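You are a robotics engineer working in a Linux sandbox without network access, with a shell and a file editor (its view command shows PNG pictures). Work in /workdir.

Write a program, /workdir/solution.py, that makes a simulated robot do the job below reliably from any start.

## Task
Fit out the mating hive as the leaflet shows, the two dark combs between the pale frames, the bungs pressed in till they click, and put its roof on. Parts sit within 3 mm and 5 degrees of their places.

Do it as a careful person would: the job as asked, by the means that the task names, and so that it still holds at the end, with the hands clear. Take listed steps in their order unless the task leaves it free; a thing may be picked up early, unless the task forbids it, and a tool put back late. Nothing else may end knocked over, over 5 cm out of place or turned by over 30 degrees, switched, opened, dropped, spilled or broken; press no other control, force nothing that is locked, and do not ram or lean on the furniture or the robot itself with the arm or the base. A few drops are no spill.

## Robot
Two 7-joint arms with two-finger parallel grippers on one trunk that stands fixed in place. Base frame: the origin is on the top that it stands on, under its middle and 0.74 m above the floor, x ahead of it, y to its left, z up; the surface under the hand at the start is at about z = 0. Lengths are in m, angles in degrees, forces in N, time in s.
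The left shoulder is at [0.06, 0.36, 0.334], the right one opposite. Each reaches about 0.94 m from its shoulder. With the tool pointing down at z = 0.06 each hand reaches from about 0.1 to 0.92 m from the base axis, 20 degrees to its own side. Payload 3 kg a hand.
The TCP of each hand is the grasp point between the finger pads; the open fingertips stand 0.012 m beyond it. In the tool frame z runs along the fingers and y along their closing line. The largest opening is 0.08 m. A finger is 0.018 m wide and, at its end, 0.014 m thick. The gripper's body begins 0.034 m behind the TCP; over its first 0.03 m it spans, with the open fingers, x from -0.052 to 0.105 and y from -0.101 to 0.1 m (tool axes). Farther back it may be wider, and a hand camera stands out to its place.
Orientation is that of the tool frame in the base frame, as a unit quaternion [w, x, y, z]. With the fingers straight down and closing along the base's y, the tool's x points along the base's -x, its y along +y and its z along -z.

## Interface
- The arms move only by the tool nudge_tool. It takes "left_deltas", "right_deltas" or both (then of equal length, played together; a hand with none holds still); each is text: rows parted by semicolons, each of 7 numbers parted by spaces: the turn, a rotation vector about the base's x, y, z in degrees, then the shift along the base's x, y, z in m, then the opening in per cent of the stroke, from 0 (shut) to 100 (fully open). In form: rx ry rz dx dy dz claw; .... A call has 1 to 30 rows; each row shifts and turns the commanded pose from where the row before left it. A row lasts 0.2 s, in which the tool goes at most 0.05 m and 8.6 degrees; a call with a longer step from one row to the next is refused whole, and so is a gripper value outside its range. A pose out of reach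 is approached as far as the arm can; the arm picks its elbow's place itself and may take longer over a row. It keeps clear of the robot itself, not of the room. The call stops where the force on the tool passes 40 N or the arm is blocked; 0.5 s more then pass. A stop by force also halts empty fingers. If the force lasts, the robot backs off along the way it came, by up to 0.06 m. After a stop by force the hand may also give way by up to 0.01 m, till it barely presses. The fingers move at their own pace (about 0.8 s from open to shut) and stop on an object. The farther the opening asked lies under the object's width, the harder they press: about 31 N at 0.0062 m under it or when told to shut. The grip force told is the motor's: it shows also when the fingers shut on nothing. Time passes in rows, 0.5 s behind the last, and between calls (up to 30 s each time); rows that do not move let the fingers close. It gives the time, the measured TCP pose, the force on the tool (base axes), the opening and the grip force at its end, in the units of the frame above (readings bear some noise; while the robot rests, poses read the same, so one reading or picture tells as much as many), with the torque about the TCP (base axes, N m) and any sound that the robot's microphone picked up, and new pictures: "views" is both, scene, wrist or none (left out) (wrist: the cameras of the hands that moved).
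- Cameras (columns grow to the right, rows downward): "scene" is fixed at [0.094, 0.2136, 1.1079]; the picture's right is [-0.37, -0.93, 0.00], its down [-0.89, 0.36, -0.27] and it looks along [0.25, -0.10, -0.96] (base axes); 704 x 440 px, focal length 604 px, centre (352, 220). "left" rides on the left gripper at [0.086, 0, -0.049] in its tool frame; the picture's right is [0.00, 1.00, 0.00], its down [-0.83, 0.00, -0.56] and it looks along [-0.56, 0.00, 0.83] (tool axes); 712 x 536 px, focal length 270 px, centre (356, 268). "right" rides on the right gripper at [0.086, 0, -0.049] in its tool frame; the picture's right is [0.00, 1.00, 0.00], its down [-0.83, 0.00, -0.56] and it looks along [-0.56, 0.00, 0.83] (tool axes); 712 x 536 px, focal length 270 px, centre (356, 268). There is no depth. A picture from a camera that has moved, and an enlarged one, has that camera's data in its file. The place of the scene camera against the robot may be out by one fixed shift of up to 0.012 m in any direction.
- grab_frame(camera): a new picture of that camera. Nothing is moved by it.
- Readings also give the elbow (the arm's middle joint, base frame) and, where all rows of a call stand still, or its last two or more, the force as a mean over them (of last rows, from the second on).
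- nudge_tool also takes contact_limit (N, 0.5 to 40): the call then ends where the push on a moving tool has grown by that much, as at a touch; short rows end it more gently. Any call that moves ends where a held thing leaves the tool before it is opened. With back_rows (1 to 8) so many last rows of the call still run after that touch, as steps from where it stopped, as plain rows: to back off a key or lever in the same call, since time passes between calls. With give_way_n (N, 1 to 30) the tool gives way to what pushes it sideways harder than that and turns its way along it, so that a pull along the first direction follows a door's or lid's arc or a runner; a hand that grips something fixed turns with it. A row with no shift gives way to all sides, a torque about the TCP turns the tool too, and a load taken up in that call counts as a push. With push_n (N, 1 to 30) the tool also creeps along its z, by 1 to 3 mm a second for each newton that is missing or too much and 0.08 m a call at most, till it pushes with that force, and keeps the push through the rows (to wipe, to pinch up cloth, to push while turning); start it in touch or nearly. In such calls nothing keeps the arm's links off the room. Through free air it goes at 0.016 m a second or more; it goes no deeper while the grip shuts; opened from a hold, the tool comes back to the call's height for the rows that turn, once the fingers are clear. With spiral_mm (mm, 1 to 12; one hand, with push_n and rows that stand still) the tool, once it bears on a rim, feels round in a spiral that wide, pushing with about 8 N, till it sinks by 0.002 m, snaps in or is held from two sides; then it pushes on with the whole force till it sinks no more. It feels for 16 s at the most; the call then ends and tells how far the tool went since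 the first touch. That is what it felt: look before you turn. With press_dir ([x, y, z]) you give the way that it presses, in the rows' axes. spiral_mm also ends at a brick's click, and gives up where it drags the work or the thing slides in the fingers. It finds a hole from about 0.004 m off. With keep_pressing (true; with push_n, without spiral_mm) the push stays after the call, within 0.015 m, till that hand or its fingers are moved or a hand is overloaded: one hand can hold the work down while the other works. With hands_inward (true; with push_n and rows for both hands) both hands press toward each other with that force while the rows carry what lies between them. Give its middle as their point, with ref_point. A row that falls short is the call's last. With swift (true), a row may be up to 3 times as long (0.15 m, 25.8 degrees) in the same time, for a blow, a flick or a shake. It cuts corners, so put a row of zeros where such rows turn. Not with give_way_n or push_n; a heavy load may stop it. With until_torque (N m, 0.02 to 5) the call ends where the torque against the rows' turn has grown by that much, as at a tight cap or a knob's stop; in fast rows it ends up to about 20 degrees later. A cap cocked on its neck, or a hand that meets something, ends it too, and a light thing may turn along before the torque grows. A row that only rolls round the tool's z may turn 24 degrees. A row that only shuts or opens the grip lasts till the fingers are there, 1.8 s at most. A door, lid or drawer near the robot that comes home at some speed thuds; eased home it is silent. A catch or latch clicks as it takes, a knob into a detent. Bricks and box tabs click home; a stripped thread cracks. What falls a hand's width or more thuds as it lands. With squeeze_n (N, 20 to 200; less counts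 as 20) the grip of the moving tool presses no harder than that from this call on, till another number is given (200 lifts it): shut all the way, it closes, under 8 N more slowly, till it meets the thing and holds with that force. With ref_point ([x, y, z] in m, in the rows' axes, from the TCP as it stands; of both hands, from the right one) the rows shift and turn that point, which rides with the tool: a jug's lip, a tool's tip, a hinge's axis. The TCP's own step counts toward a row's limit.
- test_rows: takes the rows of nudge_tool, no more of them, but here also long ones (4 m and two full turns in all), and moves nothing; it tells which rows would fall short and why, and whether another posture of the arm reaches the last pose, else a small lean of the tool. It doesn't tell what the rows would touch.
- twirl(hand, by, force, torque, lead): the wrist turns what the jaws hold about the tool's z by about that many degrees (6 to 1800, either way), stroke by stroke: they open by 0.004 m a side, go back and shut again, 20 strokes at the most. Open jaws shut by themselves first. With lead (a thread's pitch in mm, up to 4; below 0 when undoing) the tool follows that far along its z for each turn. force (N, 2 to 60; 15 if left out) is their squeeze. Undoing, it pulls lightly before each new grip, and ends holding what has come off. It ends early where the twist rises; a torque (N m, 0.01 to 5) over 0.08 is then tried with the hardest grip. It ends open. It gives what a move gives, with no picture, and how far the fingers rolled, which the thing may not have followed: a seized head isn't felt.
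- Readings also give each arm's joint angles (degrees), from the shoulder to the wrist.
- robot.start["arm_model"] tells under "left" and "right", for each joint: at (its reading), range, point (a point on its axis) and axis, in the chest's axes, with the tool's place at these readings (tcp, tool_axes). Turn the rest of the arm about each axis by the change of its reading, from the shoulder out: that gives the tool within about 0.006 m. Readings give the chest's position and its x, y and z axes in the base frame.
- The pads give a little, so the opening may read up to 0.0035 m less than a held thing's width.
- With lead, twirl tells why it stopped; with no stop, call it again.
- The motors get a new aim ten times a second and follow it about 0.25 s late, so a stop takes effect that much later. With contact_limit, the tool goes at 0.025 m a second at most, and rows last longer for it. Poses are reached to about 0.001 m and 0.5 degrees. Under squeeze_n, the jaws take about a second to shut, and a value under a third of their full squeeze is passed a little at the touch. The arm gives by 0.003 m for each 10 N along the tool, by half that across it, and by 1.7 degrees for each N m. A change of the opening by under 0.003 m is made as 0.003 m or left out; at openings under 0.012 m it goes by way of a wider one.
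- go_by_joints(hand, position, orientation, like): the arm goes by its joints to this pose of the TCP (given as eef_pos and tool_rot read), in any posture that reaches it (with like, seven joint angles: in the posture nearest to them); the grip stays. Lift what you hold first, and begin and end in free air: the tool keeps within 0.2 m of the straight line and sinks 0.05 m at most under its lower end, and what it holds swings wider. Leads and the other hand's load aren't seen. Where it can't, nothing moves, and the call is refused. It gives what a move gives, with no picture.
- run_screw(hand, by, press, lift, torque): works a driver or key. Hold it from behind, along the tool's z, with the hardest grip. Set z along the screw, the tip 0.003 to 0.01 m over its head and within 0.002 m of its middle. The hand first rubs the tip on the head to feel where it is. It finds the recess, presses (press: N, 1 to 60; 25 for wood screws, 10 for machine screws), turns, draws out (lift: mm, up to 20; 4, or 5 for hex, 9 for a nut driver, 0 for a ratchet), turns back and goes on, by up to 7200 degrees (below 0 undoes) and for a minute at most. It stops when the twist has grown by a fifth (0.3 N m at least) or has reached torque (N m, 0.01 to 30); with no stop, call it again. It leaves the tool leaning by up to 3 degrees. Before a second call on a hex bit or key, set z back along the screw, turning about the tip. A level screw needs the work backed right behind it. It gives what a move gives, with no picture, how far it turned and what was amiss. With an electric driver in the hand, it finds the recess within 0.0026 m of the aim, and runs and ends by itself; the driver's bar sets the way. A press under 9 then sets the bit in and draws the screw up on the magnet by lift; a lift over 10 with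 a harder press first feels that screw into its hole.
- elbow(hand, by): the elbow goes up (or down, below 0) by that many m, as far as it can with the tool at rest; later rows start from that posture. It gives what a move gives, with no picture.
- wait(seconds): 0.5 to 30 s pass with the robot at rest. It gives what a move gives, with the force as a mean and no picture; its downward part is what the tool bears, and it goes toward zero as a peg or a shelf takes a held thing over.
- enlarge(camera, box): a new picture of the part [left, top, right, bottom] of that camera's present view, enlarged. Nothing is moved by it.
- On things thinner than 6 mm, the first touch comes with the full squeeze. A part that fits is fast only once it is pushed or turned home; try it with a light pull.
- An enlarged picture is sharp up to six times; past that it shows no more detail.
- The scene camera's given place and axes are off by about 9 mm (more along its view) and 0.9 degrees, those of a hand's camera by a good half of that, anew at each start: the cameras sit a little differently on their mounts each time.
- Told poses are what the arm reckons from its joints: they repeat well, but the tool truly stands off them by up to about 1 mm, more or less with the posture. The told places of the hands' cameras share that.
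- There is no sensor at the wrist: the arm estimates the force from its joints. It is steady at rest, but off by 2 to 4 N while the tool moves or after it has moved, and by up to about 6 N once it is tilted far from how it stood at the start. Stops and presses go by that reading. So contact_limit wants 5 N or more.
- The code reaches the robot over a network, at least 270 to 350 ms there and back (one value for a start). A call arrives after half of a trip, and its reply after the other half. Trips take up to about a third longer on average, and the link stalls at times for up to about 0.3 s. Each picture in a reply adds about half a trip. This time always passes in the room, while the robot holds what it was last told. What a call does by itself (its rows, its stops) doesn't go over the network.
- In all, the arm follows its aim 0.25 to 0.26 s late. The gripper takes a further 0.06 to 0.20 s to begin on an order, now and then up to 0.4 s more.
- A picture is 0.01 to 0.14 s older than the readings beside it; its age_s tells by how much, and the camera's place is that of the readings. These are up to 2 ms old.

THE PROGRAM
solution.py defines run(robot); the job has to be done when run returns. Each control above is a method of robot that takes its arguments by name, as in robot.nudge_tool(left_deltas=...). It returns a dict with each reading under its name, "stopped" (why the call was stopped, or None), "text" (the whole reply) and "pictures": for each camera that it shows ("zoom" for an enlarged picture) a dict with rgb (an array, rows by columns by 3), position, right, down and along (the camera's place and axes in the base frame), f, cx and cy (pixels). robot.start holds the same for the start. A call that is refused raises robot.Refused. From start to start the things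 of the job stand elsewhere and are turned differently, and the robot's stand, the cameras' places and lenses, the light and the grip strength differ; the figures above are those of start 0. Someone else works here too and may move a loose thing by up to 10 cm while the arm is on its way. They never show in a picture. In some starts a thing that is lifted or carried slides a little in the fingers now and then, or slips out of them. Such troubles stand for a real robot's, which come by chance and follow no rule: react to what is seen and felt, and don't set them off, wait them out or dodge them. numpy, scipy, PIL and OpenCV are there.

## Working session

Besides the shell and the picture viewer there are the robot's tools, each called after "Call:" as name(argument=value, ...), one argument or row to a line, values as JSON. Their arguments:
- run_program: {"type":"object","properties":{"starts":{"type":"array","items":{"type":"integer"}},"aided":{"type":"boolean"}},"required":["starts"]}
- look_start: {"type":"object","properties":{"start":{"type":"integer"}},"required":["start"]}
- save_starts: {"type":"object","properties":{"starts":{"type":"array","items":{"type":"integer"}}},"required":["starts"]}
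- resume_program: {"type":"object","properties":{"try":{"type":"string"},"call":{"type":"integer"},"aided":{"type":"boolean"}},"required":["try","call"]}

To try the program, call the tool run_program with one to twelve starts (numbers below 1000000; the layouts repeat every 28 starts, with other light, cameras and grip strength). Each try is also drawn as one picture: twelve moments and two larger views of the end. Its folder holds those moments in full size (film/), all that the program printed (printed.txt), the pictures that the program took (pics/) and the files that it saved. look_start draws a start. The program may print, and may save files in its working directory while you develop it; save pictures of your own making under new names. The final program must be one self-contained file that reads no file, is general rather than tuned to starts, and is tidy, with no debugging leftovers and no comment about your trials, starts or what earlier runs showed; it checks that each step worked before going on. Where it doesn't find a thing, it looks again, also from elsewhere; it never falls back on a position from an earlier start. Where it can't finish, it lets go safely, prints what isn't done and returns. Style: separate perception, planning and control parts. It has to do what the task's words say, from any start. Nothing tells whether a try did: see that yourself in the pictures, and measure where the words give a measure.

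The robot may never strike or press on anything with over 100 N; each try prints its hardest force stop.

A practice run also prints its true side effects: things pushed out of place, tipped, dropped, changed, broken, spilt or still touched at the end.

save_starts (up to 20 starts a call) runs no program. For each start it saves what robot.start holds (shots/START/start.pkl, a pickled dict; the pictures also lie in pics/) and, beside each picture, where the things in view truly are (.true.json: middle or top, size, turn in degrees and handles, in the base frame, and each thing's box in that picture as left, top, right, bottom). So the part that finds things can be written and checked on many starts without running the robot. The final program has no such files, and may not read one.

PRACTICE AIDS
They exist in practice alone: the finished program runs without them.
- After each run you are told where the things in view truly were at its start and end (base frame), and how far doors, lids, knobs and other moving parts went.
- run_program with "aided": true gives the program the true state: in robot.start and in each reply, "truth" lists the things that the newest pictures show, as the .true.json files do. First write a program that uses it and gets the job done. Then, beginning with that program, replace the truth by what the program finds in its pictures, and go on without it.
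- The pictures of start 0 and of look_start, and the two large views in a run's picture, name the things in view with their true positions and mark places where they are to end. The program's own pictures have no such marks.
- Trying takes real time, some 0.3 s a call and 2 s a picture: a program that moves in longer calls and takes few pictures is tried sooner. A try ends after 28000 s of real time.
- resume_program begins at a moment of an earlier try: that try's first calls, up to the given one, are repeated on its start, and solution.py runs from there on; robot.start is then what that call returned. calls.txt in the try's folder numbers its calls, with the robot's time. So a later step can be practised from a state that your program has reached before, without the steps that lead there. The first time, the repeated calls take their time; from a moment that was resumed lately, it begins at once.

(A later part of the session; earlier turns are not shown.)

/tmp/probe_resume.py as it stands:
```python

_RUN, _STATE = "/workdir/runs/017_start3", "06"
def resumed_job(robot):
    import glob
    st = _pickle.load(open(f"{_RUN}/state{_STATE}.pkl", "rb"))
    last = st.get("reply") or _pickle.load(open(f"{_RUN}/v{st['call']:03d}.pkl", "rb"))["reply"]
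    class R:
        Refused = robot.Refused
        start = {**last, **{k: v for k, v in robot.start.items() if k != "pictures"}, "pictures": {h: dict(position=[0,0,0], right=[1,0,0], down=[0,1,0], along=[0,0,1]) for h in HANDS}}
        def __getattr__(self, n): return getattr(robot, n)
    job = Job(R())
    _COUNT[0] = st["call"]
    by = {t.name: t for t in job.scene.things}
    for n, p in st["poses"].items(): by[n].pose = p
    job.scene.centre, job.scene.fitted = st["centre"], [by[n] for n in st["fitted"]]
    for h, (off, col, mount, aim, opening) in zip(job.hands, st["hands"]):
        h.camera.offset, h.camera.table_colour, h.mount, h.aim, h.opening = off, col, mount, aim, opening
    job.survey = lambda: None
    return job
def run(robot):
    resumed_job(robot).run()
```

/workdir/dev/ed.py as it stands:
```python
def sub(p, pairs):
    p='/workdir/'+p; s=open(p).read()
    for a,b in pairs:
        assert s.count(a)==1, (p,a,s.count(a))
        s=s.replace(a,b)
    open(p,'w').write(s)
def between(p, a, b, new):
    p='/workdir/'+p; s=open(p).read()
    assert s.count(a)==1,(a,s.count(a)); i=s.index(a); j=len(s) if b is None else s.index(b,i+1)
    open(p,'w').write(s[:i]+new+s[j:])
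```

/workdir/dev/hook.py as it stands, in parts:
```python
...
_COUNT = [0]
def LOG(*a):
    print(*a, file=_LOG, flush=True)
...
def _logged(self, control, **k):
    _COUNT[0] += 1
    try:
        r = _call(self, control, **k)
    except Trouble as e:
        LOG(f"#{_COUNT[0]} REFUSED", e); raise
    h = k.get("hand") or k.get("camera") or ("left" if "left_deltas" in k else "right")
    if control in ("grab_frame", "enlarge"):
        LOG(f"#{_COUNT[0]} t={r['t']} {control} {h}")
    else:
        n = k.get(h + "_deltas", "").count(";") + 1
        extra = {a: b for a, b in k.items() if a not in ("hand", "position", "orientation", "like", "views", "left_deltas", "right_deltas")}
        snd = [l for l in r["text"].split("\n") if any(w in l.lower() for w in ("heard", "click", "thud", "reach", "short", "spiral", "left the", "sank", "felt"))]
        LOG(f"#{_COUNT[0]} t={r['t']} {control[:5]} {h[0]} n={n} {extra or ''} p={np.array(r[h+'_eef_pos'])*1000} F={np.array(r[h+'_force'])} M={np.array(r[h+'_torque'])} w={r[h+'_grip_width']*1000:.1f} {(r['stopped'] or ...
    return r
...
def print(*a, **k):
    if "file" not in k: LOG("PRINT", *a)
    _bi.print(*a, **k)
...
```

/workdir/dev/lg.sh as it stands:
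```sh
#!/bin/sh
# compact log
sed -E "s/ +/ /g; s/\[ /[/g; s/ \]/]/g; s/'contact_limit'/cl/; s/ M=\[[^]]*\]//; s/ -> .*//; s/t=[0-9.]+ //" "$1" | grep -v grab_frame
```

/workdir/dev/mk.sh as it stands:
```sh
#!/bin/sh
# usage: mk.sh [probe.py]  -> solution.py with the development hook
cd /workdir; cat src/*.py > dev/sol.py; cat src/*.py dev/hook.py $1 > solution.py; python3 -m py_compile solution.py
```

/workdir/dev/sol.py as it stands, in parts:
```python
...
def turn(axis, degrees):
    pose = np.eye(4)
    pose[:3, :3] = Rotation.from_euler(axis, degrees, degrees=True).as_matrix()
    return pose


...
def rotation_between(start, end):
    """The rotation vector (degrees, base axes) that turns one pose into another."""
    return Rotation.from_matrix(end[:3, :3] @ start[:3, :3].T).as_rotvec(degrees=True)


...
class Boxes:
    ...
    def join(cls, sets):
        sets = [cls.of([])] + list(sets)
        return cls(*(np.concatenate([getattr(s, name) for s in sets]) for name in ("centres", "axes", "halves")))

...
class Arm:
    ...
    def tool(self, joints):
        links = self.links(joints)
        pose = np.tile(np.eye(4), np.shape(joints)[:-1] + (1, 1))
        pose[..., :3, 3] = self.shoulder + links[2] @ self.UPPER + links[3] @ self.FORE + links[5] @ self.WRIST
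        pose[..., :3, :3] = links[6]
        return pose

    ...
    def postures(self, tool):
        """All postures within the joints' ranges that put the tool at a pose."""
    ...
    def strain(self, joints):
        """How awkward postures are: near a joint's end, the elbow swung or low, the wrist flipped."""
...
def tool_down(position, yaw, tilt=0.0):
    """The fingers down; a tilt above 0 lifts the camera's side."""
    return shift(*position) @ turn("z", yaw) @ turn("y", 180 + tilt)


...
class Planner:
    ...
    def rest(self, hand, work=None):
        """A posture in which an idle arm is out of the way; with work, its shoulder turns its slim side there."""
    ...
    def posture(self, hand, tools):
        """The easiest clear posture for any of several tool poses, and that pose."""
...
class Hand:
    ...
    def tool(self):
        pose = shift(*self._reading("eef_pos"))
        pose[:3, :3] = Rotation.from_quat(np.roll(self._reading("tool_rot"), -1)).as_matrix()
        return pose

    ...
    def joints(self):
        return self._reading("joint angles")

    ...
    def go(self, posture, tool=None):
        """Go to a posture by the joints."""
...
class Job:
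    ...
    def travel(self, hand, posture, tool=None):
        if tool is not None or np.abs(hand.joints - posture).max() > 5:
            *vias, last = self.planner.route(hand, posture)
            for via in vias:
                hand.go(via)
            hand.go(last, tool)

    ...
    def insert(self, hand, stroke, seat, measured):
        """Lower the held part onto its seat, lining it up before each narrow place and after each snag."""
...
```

```bash
cd /workdir; python3 - <<'E'
import sys; sys.path.insert(0,'dev')
from ed import *
sub('dev/hook.py',[("""        LOG(f"#{_COUNT[0]} t={r['t']} {control[:5]}""","""        if k.get("like") is not None and np.abs(np.array(r[h+'_joint angles']) - k['like']).max() > 4: snd.append(f"LIKE {np.array(k['like']).round()} GOT {np.array(r[h+'_joint angles']).round()}")
        LOG(f"#{_COUNT[0]} t={r['t']} {control[:5]}""")])
E
cat > /tmp/p1.py <<'E'

def run(robot):
    job=resumed_job(robot); L,R=job.hands; P=job.planner
    def tryq(h,q):
        q=np.array(q,float)
        try: h.go(q); print(h.name,'want',q.round(),'got',h.joints.round(), 'elbow', job.link.reply[h.name+'_elbow'])
        except Trouble as e: print('fail',q,e)
    for q in ([25,-60,-41,105,-41,119,45],[33,-66,-39,105,-44,125,51],[10,-45,-41,110,-31,105,35]):
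        tryq(R,q); tryq(R,q)
    T=R.arm.tool(np.array([25,-60,-41,105,-41,119,45.]))
    J=R.arm.postures(T); print(len(J)); 
    for q in J[::12]:
        if R.arm.strain(q)<12: tryq(R,q)
E
sh dev/resume.sh 021_start96 00 /tmp/p1.py; cat runs/021_start96/calls.txt | sed -n 20,24p
```

```text
call 22
20 33.9 s grab_frame
21 36.1 s go_by_joints
22 36.5 s grab_frame
23 67.7 s nudge_tool
24 72.2 s go_by_joints
```

Call:
resume_program(
  try="021_start96",
  call=22,
)

```text
start 96: the program ran to its end; ended at 75 s after 16 calls; force stops 0; side effects: none; picture: runs/022_start96/film.png
truly, at the start (base frame, m): foundation frame middle [0.48, 0.159, 0.058], turned -93.0 degrees; comb frame middle [0.475, 0.079, 0.058], turned -93.0 degrees; comb frame middle [0.473, 0.039, 0.058], turned -93.0 degrees; foundation frame middle [0.477, 0.119, 0.058], turned -93.0 degrees; queen excluder middle [0.471, -0.001, 0.064], turned -93.0 degrees; entrance gate middle [0.533, -0.235, 0.004], turned -163.0 degrees; syrup feeder middle [0.215, -0.038, 0.053], turned -71.0 degrees; crown board middle [0.228, -0.552, 0.013], turned -69.0 degrees; hive roof middle [0.49, -0.538, 0.032], turned -83.0 degrees; cork bung middle [0.355, 0.066, 0.012], turned -94.0 degrees; leaflet middle [0.723, -0.292, 0.133], turned -87.0 degrees; frame rack middle [0.474, 0.059, 0.014], turned -93.0 degrees; mating hive middle [0.308, -0.25, 0.069], turned -90.0 degrees
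truly, at the end (base frame, m): foundation frame middle [0.48, 0.159, 0.058], turned -93.0 degrees; comb frame middle [0.475, 0.079, 0.058], turned -93.0 degrees; comb frame middle [0.473, 0.039, 0.058], turned -93.0 degrees; foundation frame middle [0.477, 0.119, 0.058], turned -93.0 degrees; queen excluder middle [0.471, -0.001, 0.064], turned -93.0 degrees; entrance gate middle [0.533, -0.235, 0.004], turned -163.0 degrees; crown board middle [0.228, -0.552, 0.013], turned -69.0 degrees; hive roof middle [0.49, -0.538, 0.032], turned -83.0 degrees
right want [ 25. -60. -41. 105. -41. 119.  45.] got [  5. -47. -40. 107. -29. 108.  32.] elbow [-0.1221, -0.427, 0.597]
right want [ 25. -60. -41. 105. -41. 119.  45.] got [  5. -47. -40. 107. -29. 108.  32.] elbow [-0.1209, -0.4272, 0.597]
right want [ 33. -66. -39. 105. -44. 125.  51.] got [  4. -47. -38. 108. -28. 109.  32.] elbow [-0.1231, -0.4261, 0.5961]
right want [ 33. -66. -39. 105. -44. 125.  51.] got [  4. -47. -38. 108. -28. 109.  32.] elbow [-0.1231, -0.4261, 0.5961]
right want [ 10. -45. -41. 110. -31. 105.  35.] got [ 11. -45. -41. 110. -31. 106.  35.] elbow [-0.1068, -0.4479, 0.6]
right want [ 10. -45. -41. 110. -31. 105.  35.] got [ 11. -46. -41. 110. -31. 105.  36.] elbow [-0.1092, -0.4471, 0.6001]
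146
right want [   5.   70. -142.  103.   50.  131.  -55.] got [-11. -39. -34. 108. -21. 103.  23.] elbow [-0.0902, -0.378, 0.623]
right want [  42.   45. -141.  107.   29.  108.  -31.] got [  42.   45. -141.  107.   29.  109.  -31.] elbow [0.2279, -0.2791, 0.602]
fail [143.37  31.24 159.59 109.13  -9.91  99.41  11.  ] go_by_joints was refused: it found no way there; nothing moved
right want [-143.   68.  141.  103.  -48.  127.   53.] got [-122.  -38.   33.  108.   21.  103.  -22.] elbow [0.1699, -0.266, 0.627]
right want [160. -84.  25.  99.  63. 152. -71.] got [  5. -46. -40. 107. -29. 108.  32.] elbow [-0.1201, -0.427, 0.598]
right want [-131.  -42.   37.  108.   26.  106.  -27.] got [-124.  -39.   34.  108.   22.  104.  -24.] elbow [0.18, -0.2671, 0.623]
right want [-75. -29.   5. 109.   3.  98.  -3.] got [-72. -29.   3. 110.   2.  98.  -2.] elbow [0.0391, -0.2841, 0.6509]
right want [-14. -37. -33. 108. -19. 103.  21.] got [-16. -37. -32. 108. -19. 102.  20.] elbow [-0.0801, -0.3648, 0.6291]
right want [ 25. -60. -41. 105. -41. 119.  45.] got [  5. -47. -40. 107. -29. 108.  32.] elbow [-0.121, -0.428, 0.5979]
right want [ 62. -84. -27. 100. -61. 148.  69.] got [  5. -46. -40. 107. -29. 108.  32.] elbow [-0.121, -0.428, 0.5979]
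```

```bash
cd /workdir; sh dev/lg.sh runs/021_start92/log.txt | cut -c1-220 | awk '/==== feeder/,0' | grep -v '^ fit' | head -80
```

```text
==== feeder (after call 94)
PLAN fit feeder right cost 4.5 tilt -0 [(0, 0, 105), 0, 12, 20, 20] 0.4s
STEP take
#95 nudge r n=1 p=[379.9 -359.6 414.6] F=[-1.2 -1.1 -1.1] w=31.7 
#96 go_by l n=1 p=[209.6 546. 584.6] F=[0.3 0.4 0.4] w=80.0 
PRINT feeder: the right arm has no clear way
PLAN fit feeder right cost 6.0 tilt -0 [(0, 0, 105), 0, 12, 20, 20] 0.4s
STEP take
#97 nudge r n=1 p=[379.9 -359.6 414.6] F=[-1.5 -0.7 -1.2] w=31.7 
#98 go_by l n=1 p=[209.9 546. 584.3] F=[0.7 1. 0.7] w=80.0 
#99 go_by r n=1 p=[472.1 -39.3 396.7] F=[-0.3 -4.2 0.] w=31.7 
#100 go_by r n=1 p=[245.2 315.2 269.9] F=[0.2 -2. -1.3] w=31.7 
#102 nudge r n=5 p=[245.3 315.8 142.7] F=[-1.3 -4.3 -1.6] w=31.7 
#104 nudge r n=12 {cl: 6.0} p=[247.2 315.4 117.8] F=[-1.7 -0.2 -0.6] w=31.7 ["right hand out of reach, approached as far as the arm can: row 8 (row 8: the arm would meet the robot's body; short by 0.004 m and 0.0 degrees
PRINT feeder: the right hand can't reach its aim
#105 nudge r n=4 p=[246.5 315.3 148.1] F=[-1.5 -3.8 -1.3] w=31.7 
#106 nudge r n=5 p=[247. 315.1 269.8] F=[-0.4 -1.3 -3.4] w=31.7 
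PLAN relay feeder right cost 5.3 tilt 15 [(0, 0, 105), 0, 12, 20, 20] 3.7s
STEP take
#107 nudge r n=1 p=[246.7 315.4 270.] F=[0. -1.8 -3.2] w=31.7 
#108 go_by r n=1 p=[246.5 315.4 269.7] F=[-2. -3.3 0.] w=31.7 
#110 nudge r n=5 p=[246.3 315.8 144.3] F=[-0.3 -2.6 -0.5] w=31.7 
#112 nudge r n=12 {cl: 6.0} p=[245.7 315.1 123.1] F=[-1. -2.6 0.1] w=31.7 ["right hand out of reach, approached as far as the arm can: row 7 (row 7: the arm would meet the robot's body; short by 0.004 m and 0.0 degrees)"
PRINT feeder: the right hand can't reach its aim
#113 nudge r n=4 p=[245.9 314.9 152.6] F=[0.3 -2.4 -2.3] w=31.7 
#114 nudge r n=4 p=[245.9 315. 269.4] F=[0.3 -5.4 -1.9] w=31.7 
PLAN relay feeder right cost 6.5 tilt -0 [(0, 0, 105), 0, 12, 20, 20] 3.6s
STEP take
#115 nudge r n=1 p=[245.9 315.1 269.5] F=[0. -5. -1.2] w=31.7 
#116 go_by r n=1 p=[246.2 315.9 270.4] F=[-0.6 0. -2.] w=31.7 
#118 nudge r n=5 p=[245.6 315.7 142.3] F=[0. -3. 1.3] w=31.7 
#120 nudge r n=12 {cl: 6.0} p=[245.8 315.2 118.4] F=[-1.3 -2.3 -1.3] w=31.7 ["right hand out of reach, approached as far as the arm can: row 8 (row 8: the arm would meet the robot's body; short by 0.004 m and 0.0 degrees
PRINT feeder: the right hand can't reach its aim
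#121 nudge r n=4 p=[245.4 314.9 147.7] F=[1.4 -1.9 0.3] w=31.7 
#122 nudge r n=5 p=[245.8 314.6 270.1] F=[-1.9 -3. -0.4] w=31.7 
PLAN relay feeder right cost 6.6 tilt 0 [(-30, 0, 105), 90, 63, 22, 16] 3.8s
STEP take
#123 nudge r n=1 p=[245.7 314.8 269.6] F=[-1.8 -3. -0.4] w=79.4 
#124 go_by r n=1 p=[224.7 315.1 255.4] F=[-0.8 -2.5 -1.4] w=79.4 
#125 go_by r n=1 p=[216.3 318.4 270.] F=[1. -1.8 -0.3] w=79.4 
#127 nudge r n=5 p=[216.2 318.3 140.2] F=[-1.6 -1.9 -1.1] w=79.4 
#129 nudge r n=12 {cl: 6.0} p=[216.6 318.3 95.6] F=[-0.3 -4.4 0.] w=79.4 
#130 nudge r n=1 p=[215.6 318.1 95.9] F=[-1.2 -2.2 0.] w=63.0 
#131 nudge r n=4 p=[216.3 317.6 125.9] F=[-0.1 -4.7 -3.1] w=63.0 
#132 nudge r n=5 p=[216.2 317.7 223.5] F=[-0.6 -0.2 -1.6] w=0.0 stopped in row 4 (right hand): the held thing left the tool 
#133 nudge r n=1 p=[216. 317.8 223.6] F=[-0.7 0.2 -1.8] w=79.4 
PRINT feeder: the feeder slipped out of the right hand
#134 go_by r n=1 p=[467.2 -31.6 335.] F=[-2.1 -3.1 -1.1] w=79.4 
#135 go_by r n=1 p=[379.5 -360.2 414.3] F=[-1.4 -3.1 0.2] w=79.4 
#136 go_by l n=1 p=[401.4 297.3 456.5] F=[1.3 -0.2 -0.5] w=80.0 
 best FEEDER sup=0.95 col=0.77 n=242 [233. 330.8 0.1] [0.01 0.01 172.53] 0.4s
PRINT feeder: there is no way to take the feeder to its seat
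#138 go_by l n=1 p=[401.9 296.5 456.6] F=[1.2 -0.2 -1.1] w=80.0 
 best FEEDER sup=0.94 col=0.77 n=242 [232.8 331. 0.2] [0.01 0.04 172.45] 0.4s
PRINT feeder: there is no way to take the feeder to its seat
#140 go_by l n=1 p=[401.8 296.5 456.6] F=[1.3 -0.1 -1.1] w=80.0 
 best FEEDER sup=0.94 col=0.77 n=242 [232.8 331.2 0.1] [-0.01 0.02 172.47] 0.4s
PRINT feeder: there is no way to take the feeder to its seat
PRINT Stopped: the feeder could not be fitted.
STEP stand_clear
#142 go_by l n=1 p=[379.4 546.6 414.3] F=[1.8 0.4 -0.5] w=80.0 
PRINT Not done: feeder, first comb, second comb, first pale frame, second pale frame, crown board, first bung, second bung, roof.
```

```bash
cd /workdir; sh dev/lg.sh runs/021_start98/log.txt | cut -c1-200 | awk '/==== gate/,0' | grep -v '^ fit' | sed -n '1,14p'; echo ...; sh dev/lg.sh runs/021_start98/log.txt | cut -c1-200 | awk '/==== feeder/,0' | head -30; echo; sh dev/lg.sh runs/021_start111/log.txt | cut -c1-200 | grep -A12 '^#63'; echo; sh dev/lg.sh runs/021_start88/log.txt | cut -c1-200 | grep -B8 -A6 '^#252'; grep -h "reach\|body" runs/02[01]*/log.txt | cut -c1-60,130-420 | head
```

```text
==== gate (after call 22)
PLAN fit gate right cost 4.8 tilt -5 [(0, 0, 35), 90, 60, 12, 20] 1.4s
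STEP take
#23 nudge r n=1 p=[538.2 -200.6 361.2] F=[-1.1 0.8 -0.1] w=80.0 
#24 go_by l n=1 p=[209.9 509.9 584.6] F=[3.6 0. -0.4] w=80.0 
PRINT gate: the right arm has no clear way
PLAN fit gate right cost 6.3 tilt -5 [(0, 0, 35), 90, 60, 12, 20] 1.2s
STEP take
#25 nudge r n=1 p=[538.3 -200.7 361.2] F=[-1.2 0.7 0.1] w=80.0 
#26 go_by l n=1 p=[210. 510. 584.5] F=[0.8 0.5 -1.3] w=80.0 
PRINT gate: the right arm has no clear way
PLAN slide gate right cost 1.4 d=[21.27 -49.59 -84.19] r=[0. 0. 0.] 9.4s
STEP slide
#27 nudge r n=1 p=[538.5 -200.9 361.1] F=[-0.7 -0.4 0.4] w=60.0 
...
==== feeder (after call 97)
PLAN relay feeder right cost 1.7 tilt 0 [(0, 0, 105), 90, 63, 22, 16] 1.6s
STEP take
#98 nudge r n=1 p=[380.1 -501.3 413.9] F=[-1.6 0.9 0.1] w=80.0 
#99 go_by l n=1 p=[379.7 399.2 413.8] F=[2.2 -0.5 -2.1] w=80.0 
#100 go_by r n=1 p=[449.5 41.1 269.6] F=[-0.2 0.3 0.5] w=80.0 
 fit FEEDER s=3 sup=0.95 n=249 d=[0.19 0.26 0.16] r=[-0.01 -0.08 -0.06]
#102 nudge r n=5 p=[449.7 41.4 140.8] F=[-0.8 1. -0.8] w=80.0 
 fit FEEDER s=3 sup=0.95 n=292 d=[-0.02 -0.09 -0.25] r=[0.02 0.2 -0.03]
#104 nudge r n=12 {cl: 6.0} p=[449.1 41.1 94.9] F=[-1.2 0.6 -1.2] w=80.0 
#105 nudge r n=1 p=[449. 41. 94.9] F=[-1.4 0.4 -1.3] w=63.0 
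#106 nudge r n=4 p=[449.2 40.5 124.9] F=[-1.6 1.8 -2.] w=63.0 
#107 nudge r n=5 p=[449.4 41.4 269.4] F=[-1.5 0.9 -1.3] w=0.0 stopped in row 5 (right hand): the held thing left the tool ['heard: thud']
#108 nudge r n=1 p=[449.5 41.4 269.4] F=[-1.5 0.9 -1.1] w=78.7 
PRINT feeder: the feeder slipped out of the right hand
#109 go_by r n=1 p=[379.8 -501.5 413.9] F=[-2.2 0.8 -2.3] w=78.7 
#110 go_by l n=1 p=[363. 203.9 456.5] F=[3. 0.5 -0.4] w=80.0 
 best FEEDER sup=0.00 col=0.00 n=0 [0. 0. 0.] [0. 0. 0.] 0.7s
#112 go_by l n=1 p=[379.7 399. 413.7] F=[1.1 -0.7 -1.7] w=80.0 
#113 go_by r n=1 p=[366.4 -251.2 359.7] F=[-2.5 0.4 0.3] w=78.7 
 best FEEDER sup=0.00 col=0.00 n=0 [0. 0. 0.] [0. 0. 0.] 1.2s
#115 go_by r n=1 p=[379.3 -500.9 414.] F=[-0.4 1.2 0.6] w=78.7 
#116 go_by l n=1 p=[260.8 299. 360.7] F=[3.1 1.9 1.1] w=80.0 
 best FEEDER sup=0.00 col=0.00 n=0 [0. 0. 0.] [0. 0. 0.] 1.8s
#118 go_by l n=1 p=[379.5 399.5 414.] F=[1.8 -1. -0.9] w=80.0 
#119 go_by r n=1 p=[261.1 -401.1 361.2] F=[-1.7 1.1 -0.1] w=78.7 
 best FEEDER sup=0.00 col=0.00 n=0 [0. 0. 0.] [0. 0. 0.] 2.1s
#121 go_by r n=1 p=[380.1 -500.7 413.8] F=[-2. -0.3 -1.7] w=78.7 
#122 go_by l n=1 p=[416.8 398.9 359.4] F=[3. -1.1 -2.1] w=80.0 
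 best FEEDER sup=0.00 col=0.00 n=0 [0. 0. 0.] [0. 0. 0.] 2.8s

#63 go_by r n=1 p=[210. -706.7 583.6] F=[0.9 0.5 -0.5] w=80.0 
PRINT gate: the left arm has no clear way
STEP put_back
STEP set_down
#64 go_by r n=1 p=[380. -706.6 413.9] F=[1.9 0.3 1.5] w=80.0 
#65 go_by l n=1 p=[600.7 370.2 271.4] F=[0.6 -1.1 -2.4] w=0.0 stopped (left hand): the held thing left the tool ['heard: thud']
#66 nudge l n=1 p=[600.7 369.4 271.1] F=[0.3 -1. -2.6] w=40.2 
PRINT gate: the gate slipped out of the left hand
#67 go_by l n=1 p=[380.3 359.2 414.3] F=[1.1 0.7 0.8] w=40.2 
#68 go_by r n=1 p=[460.5 -56.8 361.] F=[2.5 -0.3 1.] w=80.0 
 best GATE sup=0.92 col=0.69 n=162 [627.4 277. 1.8] [78.39 89.96 173.5] 0.4s
PLAN slide gate left cost 1.3 d=[0.03 57.55 -48.1] r=[0. 0. 0.] 3.2s
STEP slide

#244 go_by r n=1 p=[240.2 -388.7 270.1] F=[3.2 0.5 -0.6] w=37.8 
 fit CROWN s=3 sup=0.99 n=174 d=[0.17 0.14 0.29] r=[-0.02 0.01 0.06]
#246 nudge r n=7 p=[240. -388.4 70.3] F=[4.3 -2.4 0.] w=37.8 
 fit CROWN s=3 sup=0.89 n=126 d=[0.36 -0.1 0.48] r=[0.01 -0.02 0.02]
#248 nudge r n=12 {cl: 6.0} p=[240.7 -388.8 26.2] F=[1.8 -1.1 0.6] w=37.8 
#249 nudge r n=1 p=[240.6 -388.7 26.] F=[1.5 -1.2 0.8] w=13.8 
#250 nudge r n=4 p=[240.3 -388.6 54.8] F=[1.8 -0.7 -8.8] w=13.8 
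#251 nudge r n=8 p=[240.9 -388.2 163.4] F=[2.4 -2. -3.7] w=0.0 stopped in row 5 (right hand): the held thing left the tool 
#252 nudge r n=1 p=[240.8 -388. 163.] F=[3.1 -2.1 -3.] w=38.1 
PRINT crown board: the crown board slipped out of the right hand
#253 go_by r n=1 p=[380.3 -548.5 414.2] F=[0.6 -0.2 -1.4] w=38.1 
#254 go_by l n=1 p=[420.1 156.1 456.2] F=[-1.5 -1.3 -0.1] w=79.9 
 best CROWN sup=0.93 col=0.56 n=167 [276. -415.7 0.8] [-0.01 0.12 40.24] 0.2s
PLAN fit crown board right cost 4.4 tilt 38 [(0, 0, 26), 0, 14, 17, 24] 0.4s
STEP preview_seat
#31 t=88.2 nudge r n=8  p=[169.4 186.8 102.9] F=[ 0.1 -0.3  hed as far as the arm can: row 7 (row 7: the arm would meet the robot's body; short by 0.019 m and 0.0 degrees)"]
PRINT gate: the right hand was stopped: out of reach
#37 t=99.0 nudge r n=8  p=[169.5 186.7 102.5] F=[-1.6 -0.8  hed as far as the arm can: row 7 (row 7: the arm would meet the robot's body; short by 0.019 m and 0.0 degrees)"]
PRINT gate: the right hand was stopped: out of reach
#104 t=227.4 nudge r n=12 {'contact_limit': 6.0} p=[247.2 31and out of reach, approached as far as the arm can: row 8 (row 8: the arm would meet the robot's body; short by 0.004 m and 0.0 degrees)"]
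PRINT feeder: the right hand can't reach its aim
#112 t=246.9 nudge r n=12 {'contact_limit': 6.0} p=[245.7 31 out of reach, approached as far as the arm can: row 7 (row 7: the arm would meet the robot's body; short by 0.004 m and 0.0 degrees)"]
PRINT feeder: the right hand can't reach its aim
#120 t=266.5 nudge r n=12 {'contact_limit': 6.0} p=[245.8 31and out of reach, approached as far as the arm can: row 8 (row 8: the arm would meet the robot's body; short by 0.004 m and 0.0 degrees)"]
PRINT feeder: the right hand can't reach its aim
```

```bash
cd /workdir; cat > /tmp/p1.py <<'E'

def rows_text(way):
    return "; ".join(" ".join(f"{v:.5f}" for v in (*rotation_between(a,b),*(b-a)[:3,3],100)) for a,b in zip(way,way[1:]))
def run(robot):
    job=resumed_job(robot); L,R=job.hands; P=job.planner
    def tryq(h,q):
        q=np.array(q,float)
        try: h.go(q); print(h.name,'want',q.round(),'got',h.joints.round(), 'elbow', job.link.reply[h.name+'_elbow'], h.tool[:3,3])
        except Trouble as e: print('fail',q,e)
    for q in ([45,-20,-110,100,0,80,0],[45,-30,-110,100,-20,80,0],[60,-15,-125,100,0,80,0],[30,-20,-95,100,0,80,0],[45,-20,-110,100,0,80,0]):
        tryq(R,q)
    tryq(L,[45,-20,-110,100,0,80,0]); tryq(L,[-40,-16,0,124,0,72,0])
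    job.travel(R,P.rest(R)); T=tool_down((0.4,0.2,0.3),0); job.travel(R,*P.posture(R,[T]))
    way=[R.aim]
    for z in (0.1,0.2):
        a=tool_down((0.35,0.3,z),0); way+=[a,tool_down((0.1,0.36,z),0),a]
    r=robot.test_rows(right_deltas=rows_text(way)); print(r['text']); print({k:v for k,v in r.items() if k!='text'})
E
sh dev/resume.sh 021_start96 00 /tmp/p1.py
```

```text
call 22
```

Call:
resume_program(
  try="021_start96",
  call=22,
)

```text
start 96: the program ran to its end; ended at 64 s after 11 calls; force stops 0; side effects: none; picture: runs/023_start96/film.png
truly, at the start (base frame, m): foundation frame middle [0.48, 0.159, 0.058], turned -93.0 degrees; comb frame middle [0.475, 0.079, 0.058], turned -93.0 degrees; comb frame middle [0.473, 0.039, 0.058], turned -93.0 degrees; foundation frame middle [0.477, 0.119, 0.058], turned -93.0 degrees; queen excluder middle [0.471, -0.001, 0.064], turned -93.0 degrees; entrance gate middle [0.533, -0.235, 0.004], turned -163.0 degrees; syrup feeder middle [0.215, -0.038, 0.053], turned -71.0 degrees; crown board middle [0.228, -0.552, 0.013], turned -69.0 degrees; hive roof middle [0.49, -0.538, 0.032], turned -83.0 degrees; cork bung middle [0.355, 0.066, 0.012], turned -94.0 degrees; leaflet middle [0.723, -0.292, 0.133], turned -87.0 degrees; frame rack middle [0.474, 0.059, 0.014], turned -93.0 degrees; mating hive middle [0.308, -0.25, 0.069], turned -90.0 degrees
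truly, at the end (base frame, m): foundation frame middle [0.48, 0.159, 0.058], turned -93.0 degrees; comb frame middle [0.475, 0.079, 0.058], turned -93.0 degrees; comb frame middle [0.473, 0.039, 0.058], turned -93.0 degrees; foundation frame middle [0.477, 0.119, 0.058], turned -93.0 degrees; queen excluder middle [0.471, -0.001, 0.064], turned -93.0 degrees; entrance gate middle [0.533, -0.235, 0.004], turned -163.0 degrees; syrup feeder middle [0.215, -0.038, 0.053], turned -71.0 degrees; crown board middle [0.228, -0.552, 0.013], turned -69.0 degrees; hive roof middle [0.49, -0.538, 0.032], turned -83.0 degrees; cork bung middle [0.355, 0.066, 0.012], turned -94.0 degrees; cork bung middle [0.33, -0.015, 0.012], turned -71.0 degrees; frame rack middle [0.474, 0.059, 0.014], turned -93.0 degrees
right want [  45.  -20. -110.  100.    0.   80.    0.] got [  44.  -22. -108.  100.   -2.   80.    2.] elbow [0.012, -0.5137, 0.618] [ 0.28 -0.89  0.38]
right want [  45.  -30. -110.  100.  -20.   80.    0.] got [  44.  -31. -109.  100.  -21.   80.    1.] elbow [-0.0189, -0.5462, 0.591] [ 0.22 -0.92  0.32]
right want [  60.  -15. -125.  100.    0.   80.    0.] got [  56.  -16. -120.  100.   -2.   80.    1.] elbow [0.0469, -0.5069, 0.6252] [ 0.29 -0.89  0.37]
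right want [ 30. -20. -95. 100.   0.  80.   0.] got [ 30. -21. -94. 100.  -1.  80.   0.] elbow [-0.001, -0.4902, 0.6271] [ 0.26 -0.89  0.43]
right want [  45.  -20. -110.  100.    0.   80.    0.] got [  43.  -22. -107.  100.   -2.   80.    1.] elbow [0.0122, -0.513, 0.6181] [ 0.28 -0.89  0.38]
left want [  45.  -20. -110.  100.    0.   80.    0.] got [  44.  -22. -108.  100.   -2.   80.    1.] elbow [0.0121, 0.5139, 0.6181] [0.28 0.89 0.38]
left want [-40. -16.   0. 124.   0.  72.   0.] got [-39. -16.  -1. 124.  -0.  72.   0.] elbow [0.052, 0.3551, 0.6597] [0.42 0.66 0.41]
right hand would fall short: row 2, 3, 5, 6 (row 2: the arm would meet the robot's body; short by 0.161 m and 0.0 degrees; another posture of the arm reaches the last pose)
{'stopped': None, 'right hand would fall short': "row 2, 3, 5, 6 (row 2: the arm would meet the robot's body; short by 0.161 m and 0.0 degrees; another posture of the arm reaches the last pose)", 'pictures': {}}
```

```bash
cd /workdir; cat > /tmp/p1.py <<'E'

def rows_text(way):
    return "; ".join(" ".join(f"{v:.5f}" for v in (*rotation_between(a,b),*(b-a)[:3,3],100)) for a,b in zip(way,way[1:]))
def run(robot):
    job=resumed_job(robot); L,R=job.hands; P=job.planner; rng=np.random.default_rng(1); out=[]
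    job.travel(R,P.rest(R)); job.travel(L,P.rest(L))
    for lq in ([-40,-16,0,124,0,72,0],[45,-20,-110,110,0,80,0]):
        L.go(np.array(lq,float))
        job.travel(R,*P.posture(R,[tool_down((0.38,0.15,0.3),30)]))
        for k in range(130):
            z=rng.uniform(0.02,0.36); yaw=rng.uniform(-70,130); tilt=rng.choice([0,0,0,-15,20])
            if k%4==3 and lq[0]<0: c=np.array([0,0,z]); phi=rng.uniform(-10,50)
            else: c=np.array([0.06,0.36,z]); phi=rng.uniform(-60,5)
            d=turn('z',phi)[:3,0]; a=tool_down(c+0.3*d,yaw,tilt); b=tool_down(c+0.05*d,yaw,tilt)
            r=robot.test_rows(right_deltas=rows_text([R.aim,a,b]))
            out.append((a,b,r['text'],L.joints,R.joints,R.aim))
        _pickle.dump(out,open('self.pkl','wb'))
E
sh dev/resume.sh 021_start96 00 /tmp/p1.py
```

```text
call 22
```

Call:
resume_program(
  try="021_start96",
  call=22,
)

```text
start 96: the program ran to its end; ended at 138 s after 266 calls; force stops 0; side effects: none; picture: runs/024_start96/film.png
truly, at the start (base frame, m): foundation frame middle [0.48, 0.159, 0.058], turned -93.0 degrees; comb frame middle [0.475, 0.079, 0.058], turned -93.0 degrees; comb frame middle [0.473, 0.039, 0.058], turned -93.0 degrees; foundation frame middle [0.477, 0.119, 0.058], turned -93.0 degrees; queen excluder middle [0.471, -0.001, 0.064], turned -93.0 degrees; entrance gate middle [0.533, -0.235, 0.004], turned -163.0 degrees; syrup feeder middle [0.215, -0.038, 0.053], turned -71.0 degrees; crown board middle [0.228, -0.552, 0.013], turned -69.0 degrees; hive roof middle [0.49, -0.538, 0.032], turned -83.0 degrees; cork bung middle [0.355, 0.066, 0.012], turned -94.0 degrees; leaflet middle [0.723, -0.292, 0.133], turned -87.0 degrees; frame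 rack middle [0.474, 0.059, 0.014], turned -93.0 degrees; mating hive middle [0.308, -0.25, 0.069], turned -90.0 degrees
truly, at the end (base frame, m): foundation frame middle [0.48, 0.159, 0.058], turned -93.0 degrees; comb frame middle [0.475, 0.079, 0.058], turned -93.0 degrees; comb frame middle [0.473, 0.039, 0.058], turned -93.0 degrees; foundation frame middle [0.477, 0.119, 0.058], turned -93.0 degrees; queen excluder middle [0.471, -0.001, 0.064], turned -93.0 degrees; entrance gate middle [0.533, -0.235, 0.004], turned -163.0 degrees; syrup feeder middle [0.215, -0.038, 0.053], turned -71.0 degrees; crown board middle [0.228, -0.552, 0.013], turned -69.0 degrees; hive roof middle [0.49, -0.538, 0.032], turned -83.0 degrees; cork bung middle [0.355, 0.066, 0.012], turned -94.0 degrees; cork bung middle [0.33, -0.015, 0.012], turned -71.0 degrees; frame rack middle [0.474, 0.059, 0.014], turned -93.0 degrees; large press block middle [0.45, 0.96, 0.012], turned -90.0 degrees; small press block middle [0.38, 1.04, 0.01], turned -90.0 degrees; medium press block middle [0.39, 1.13, 0.011], turned -90.0 degrees
```

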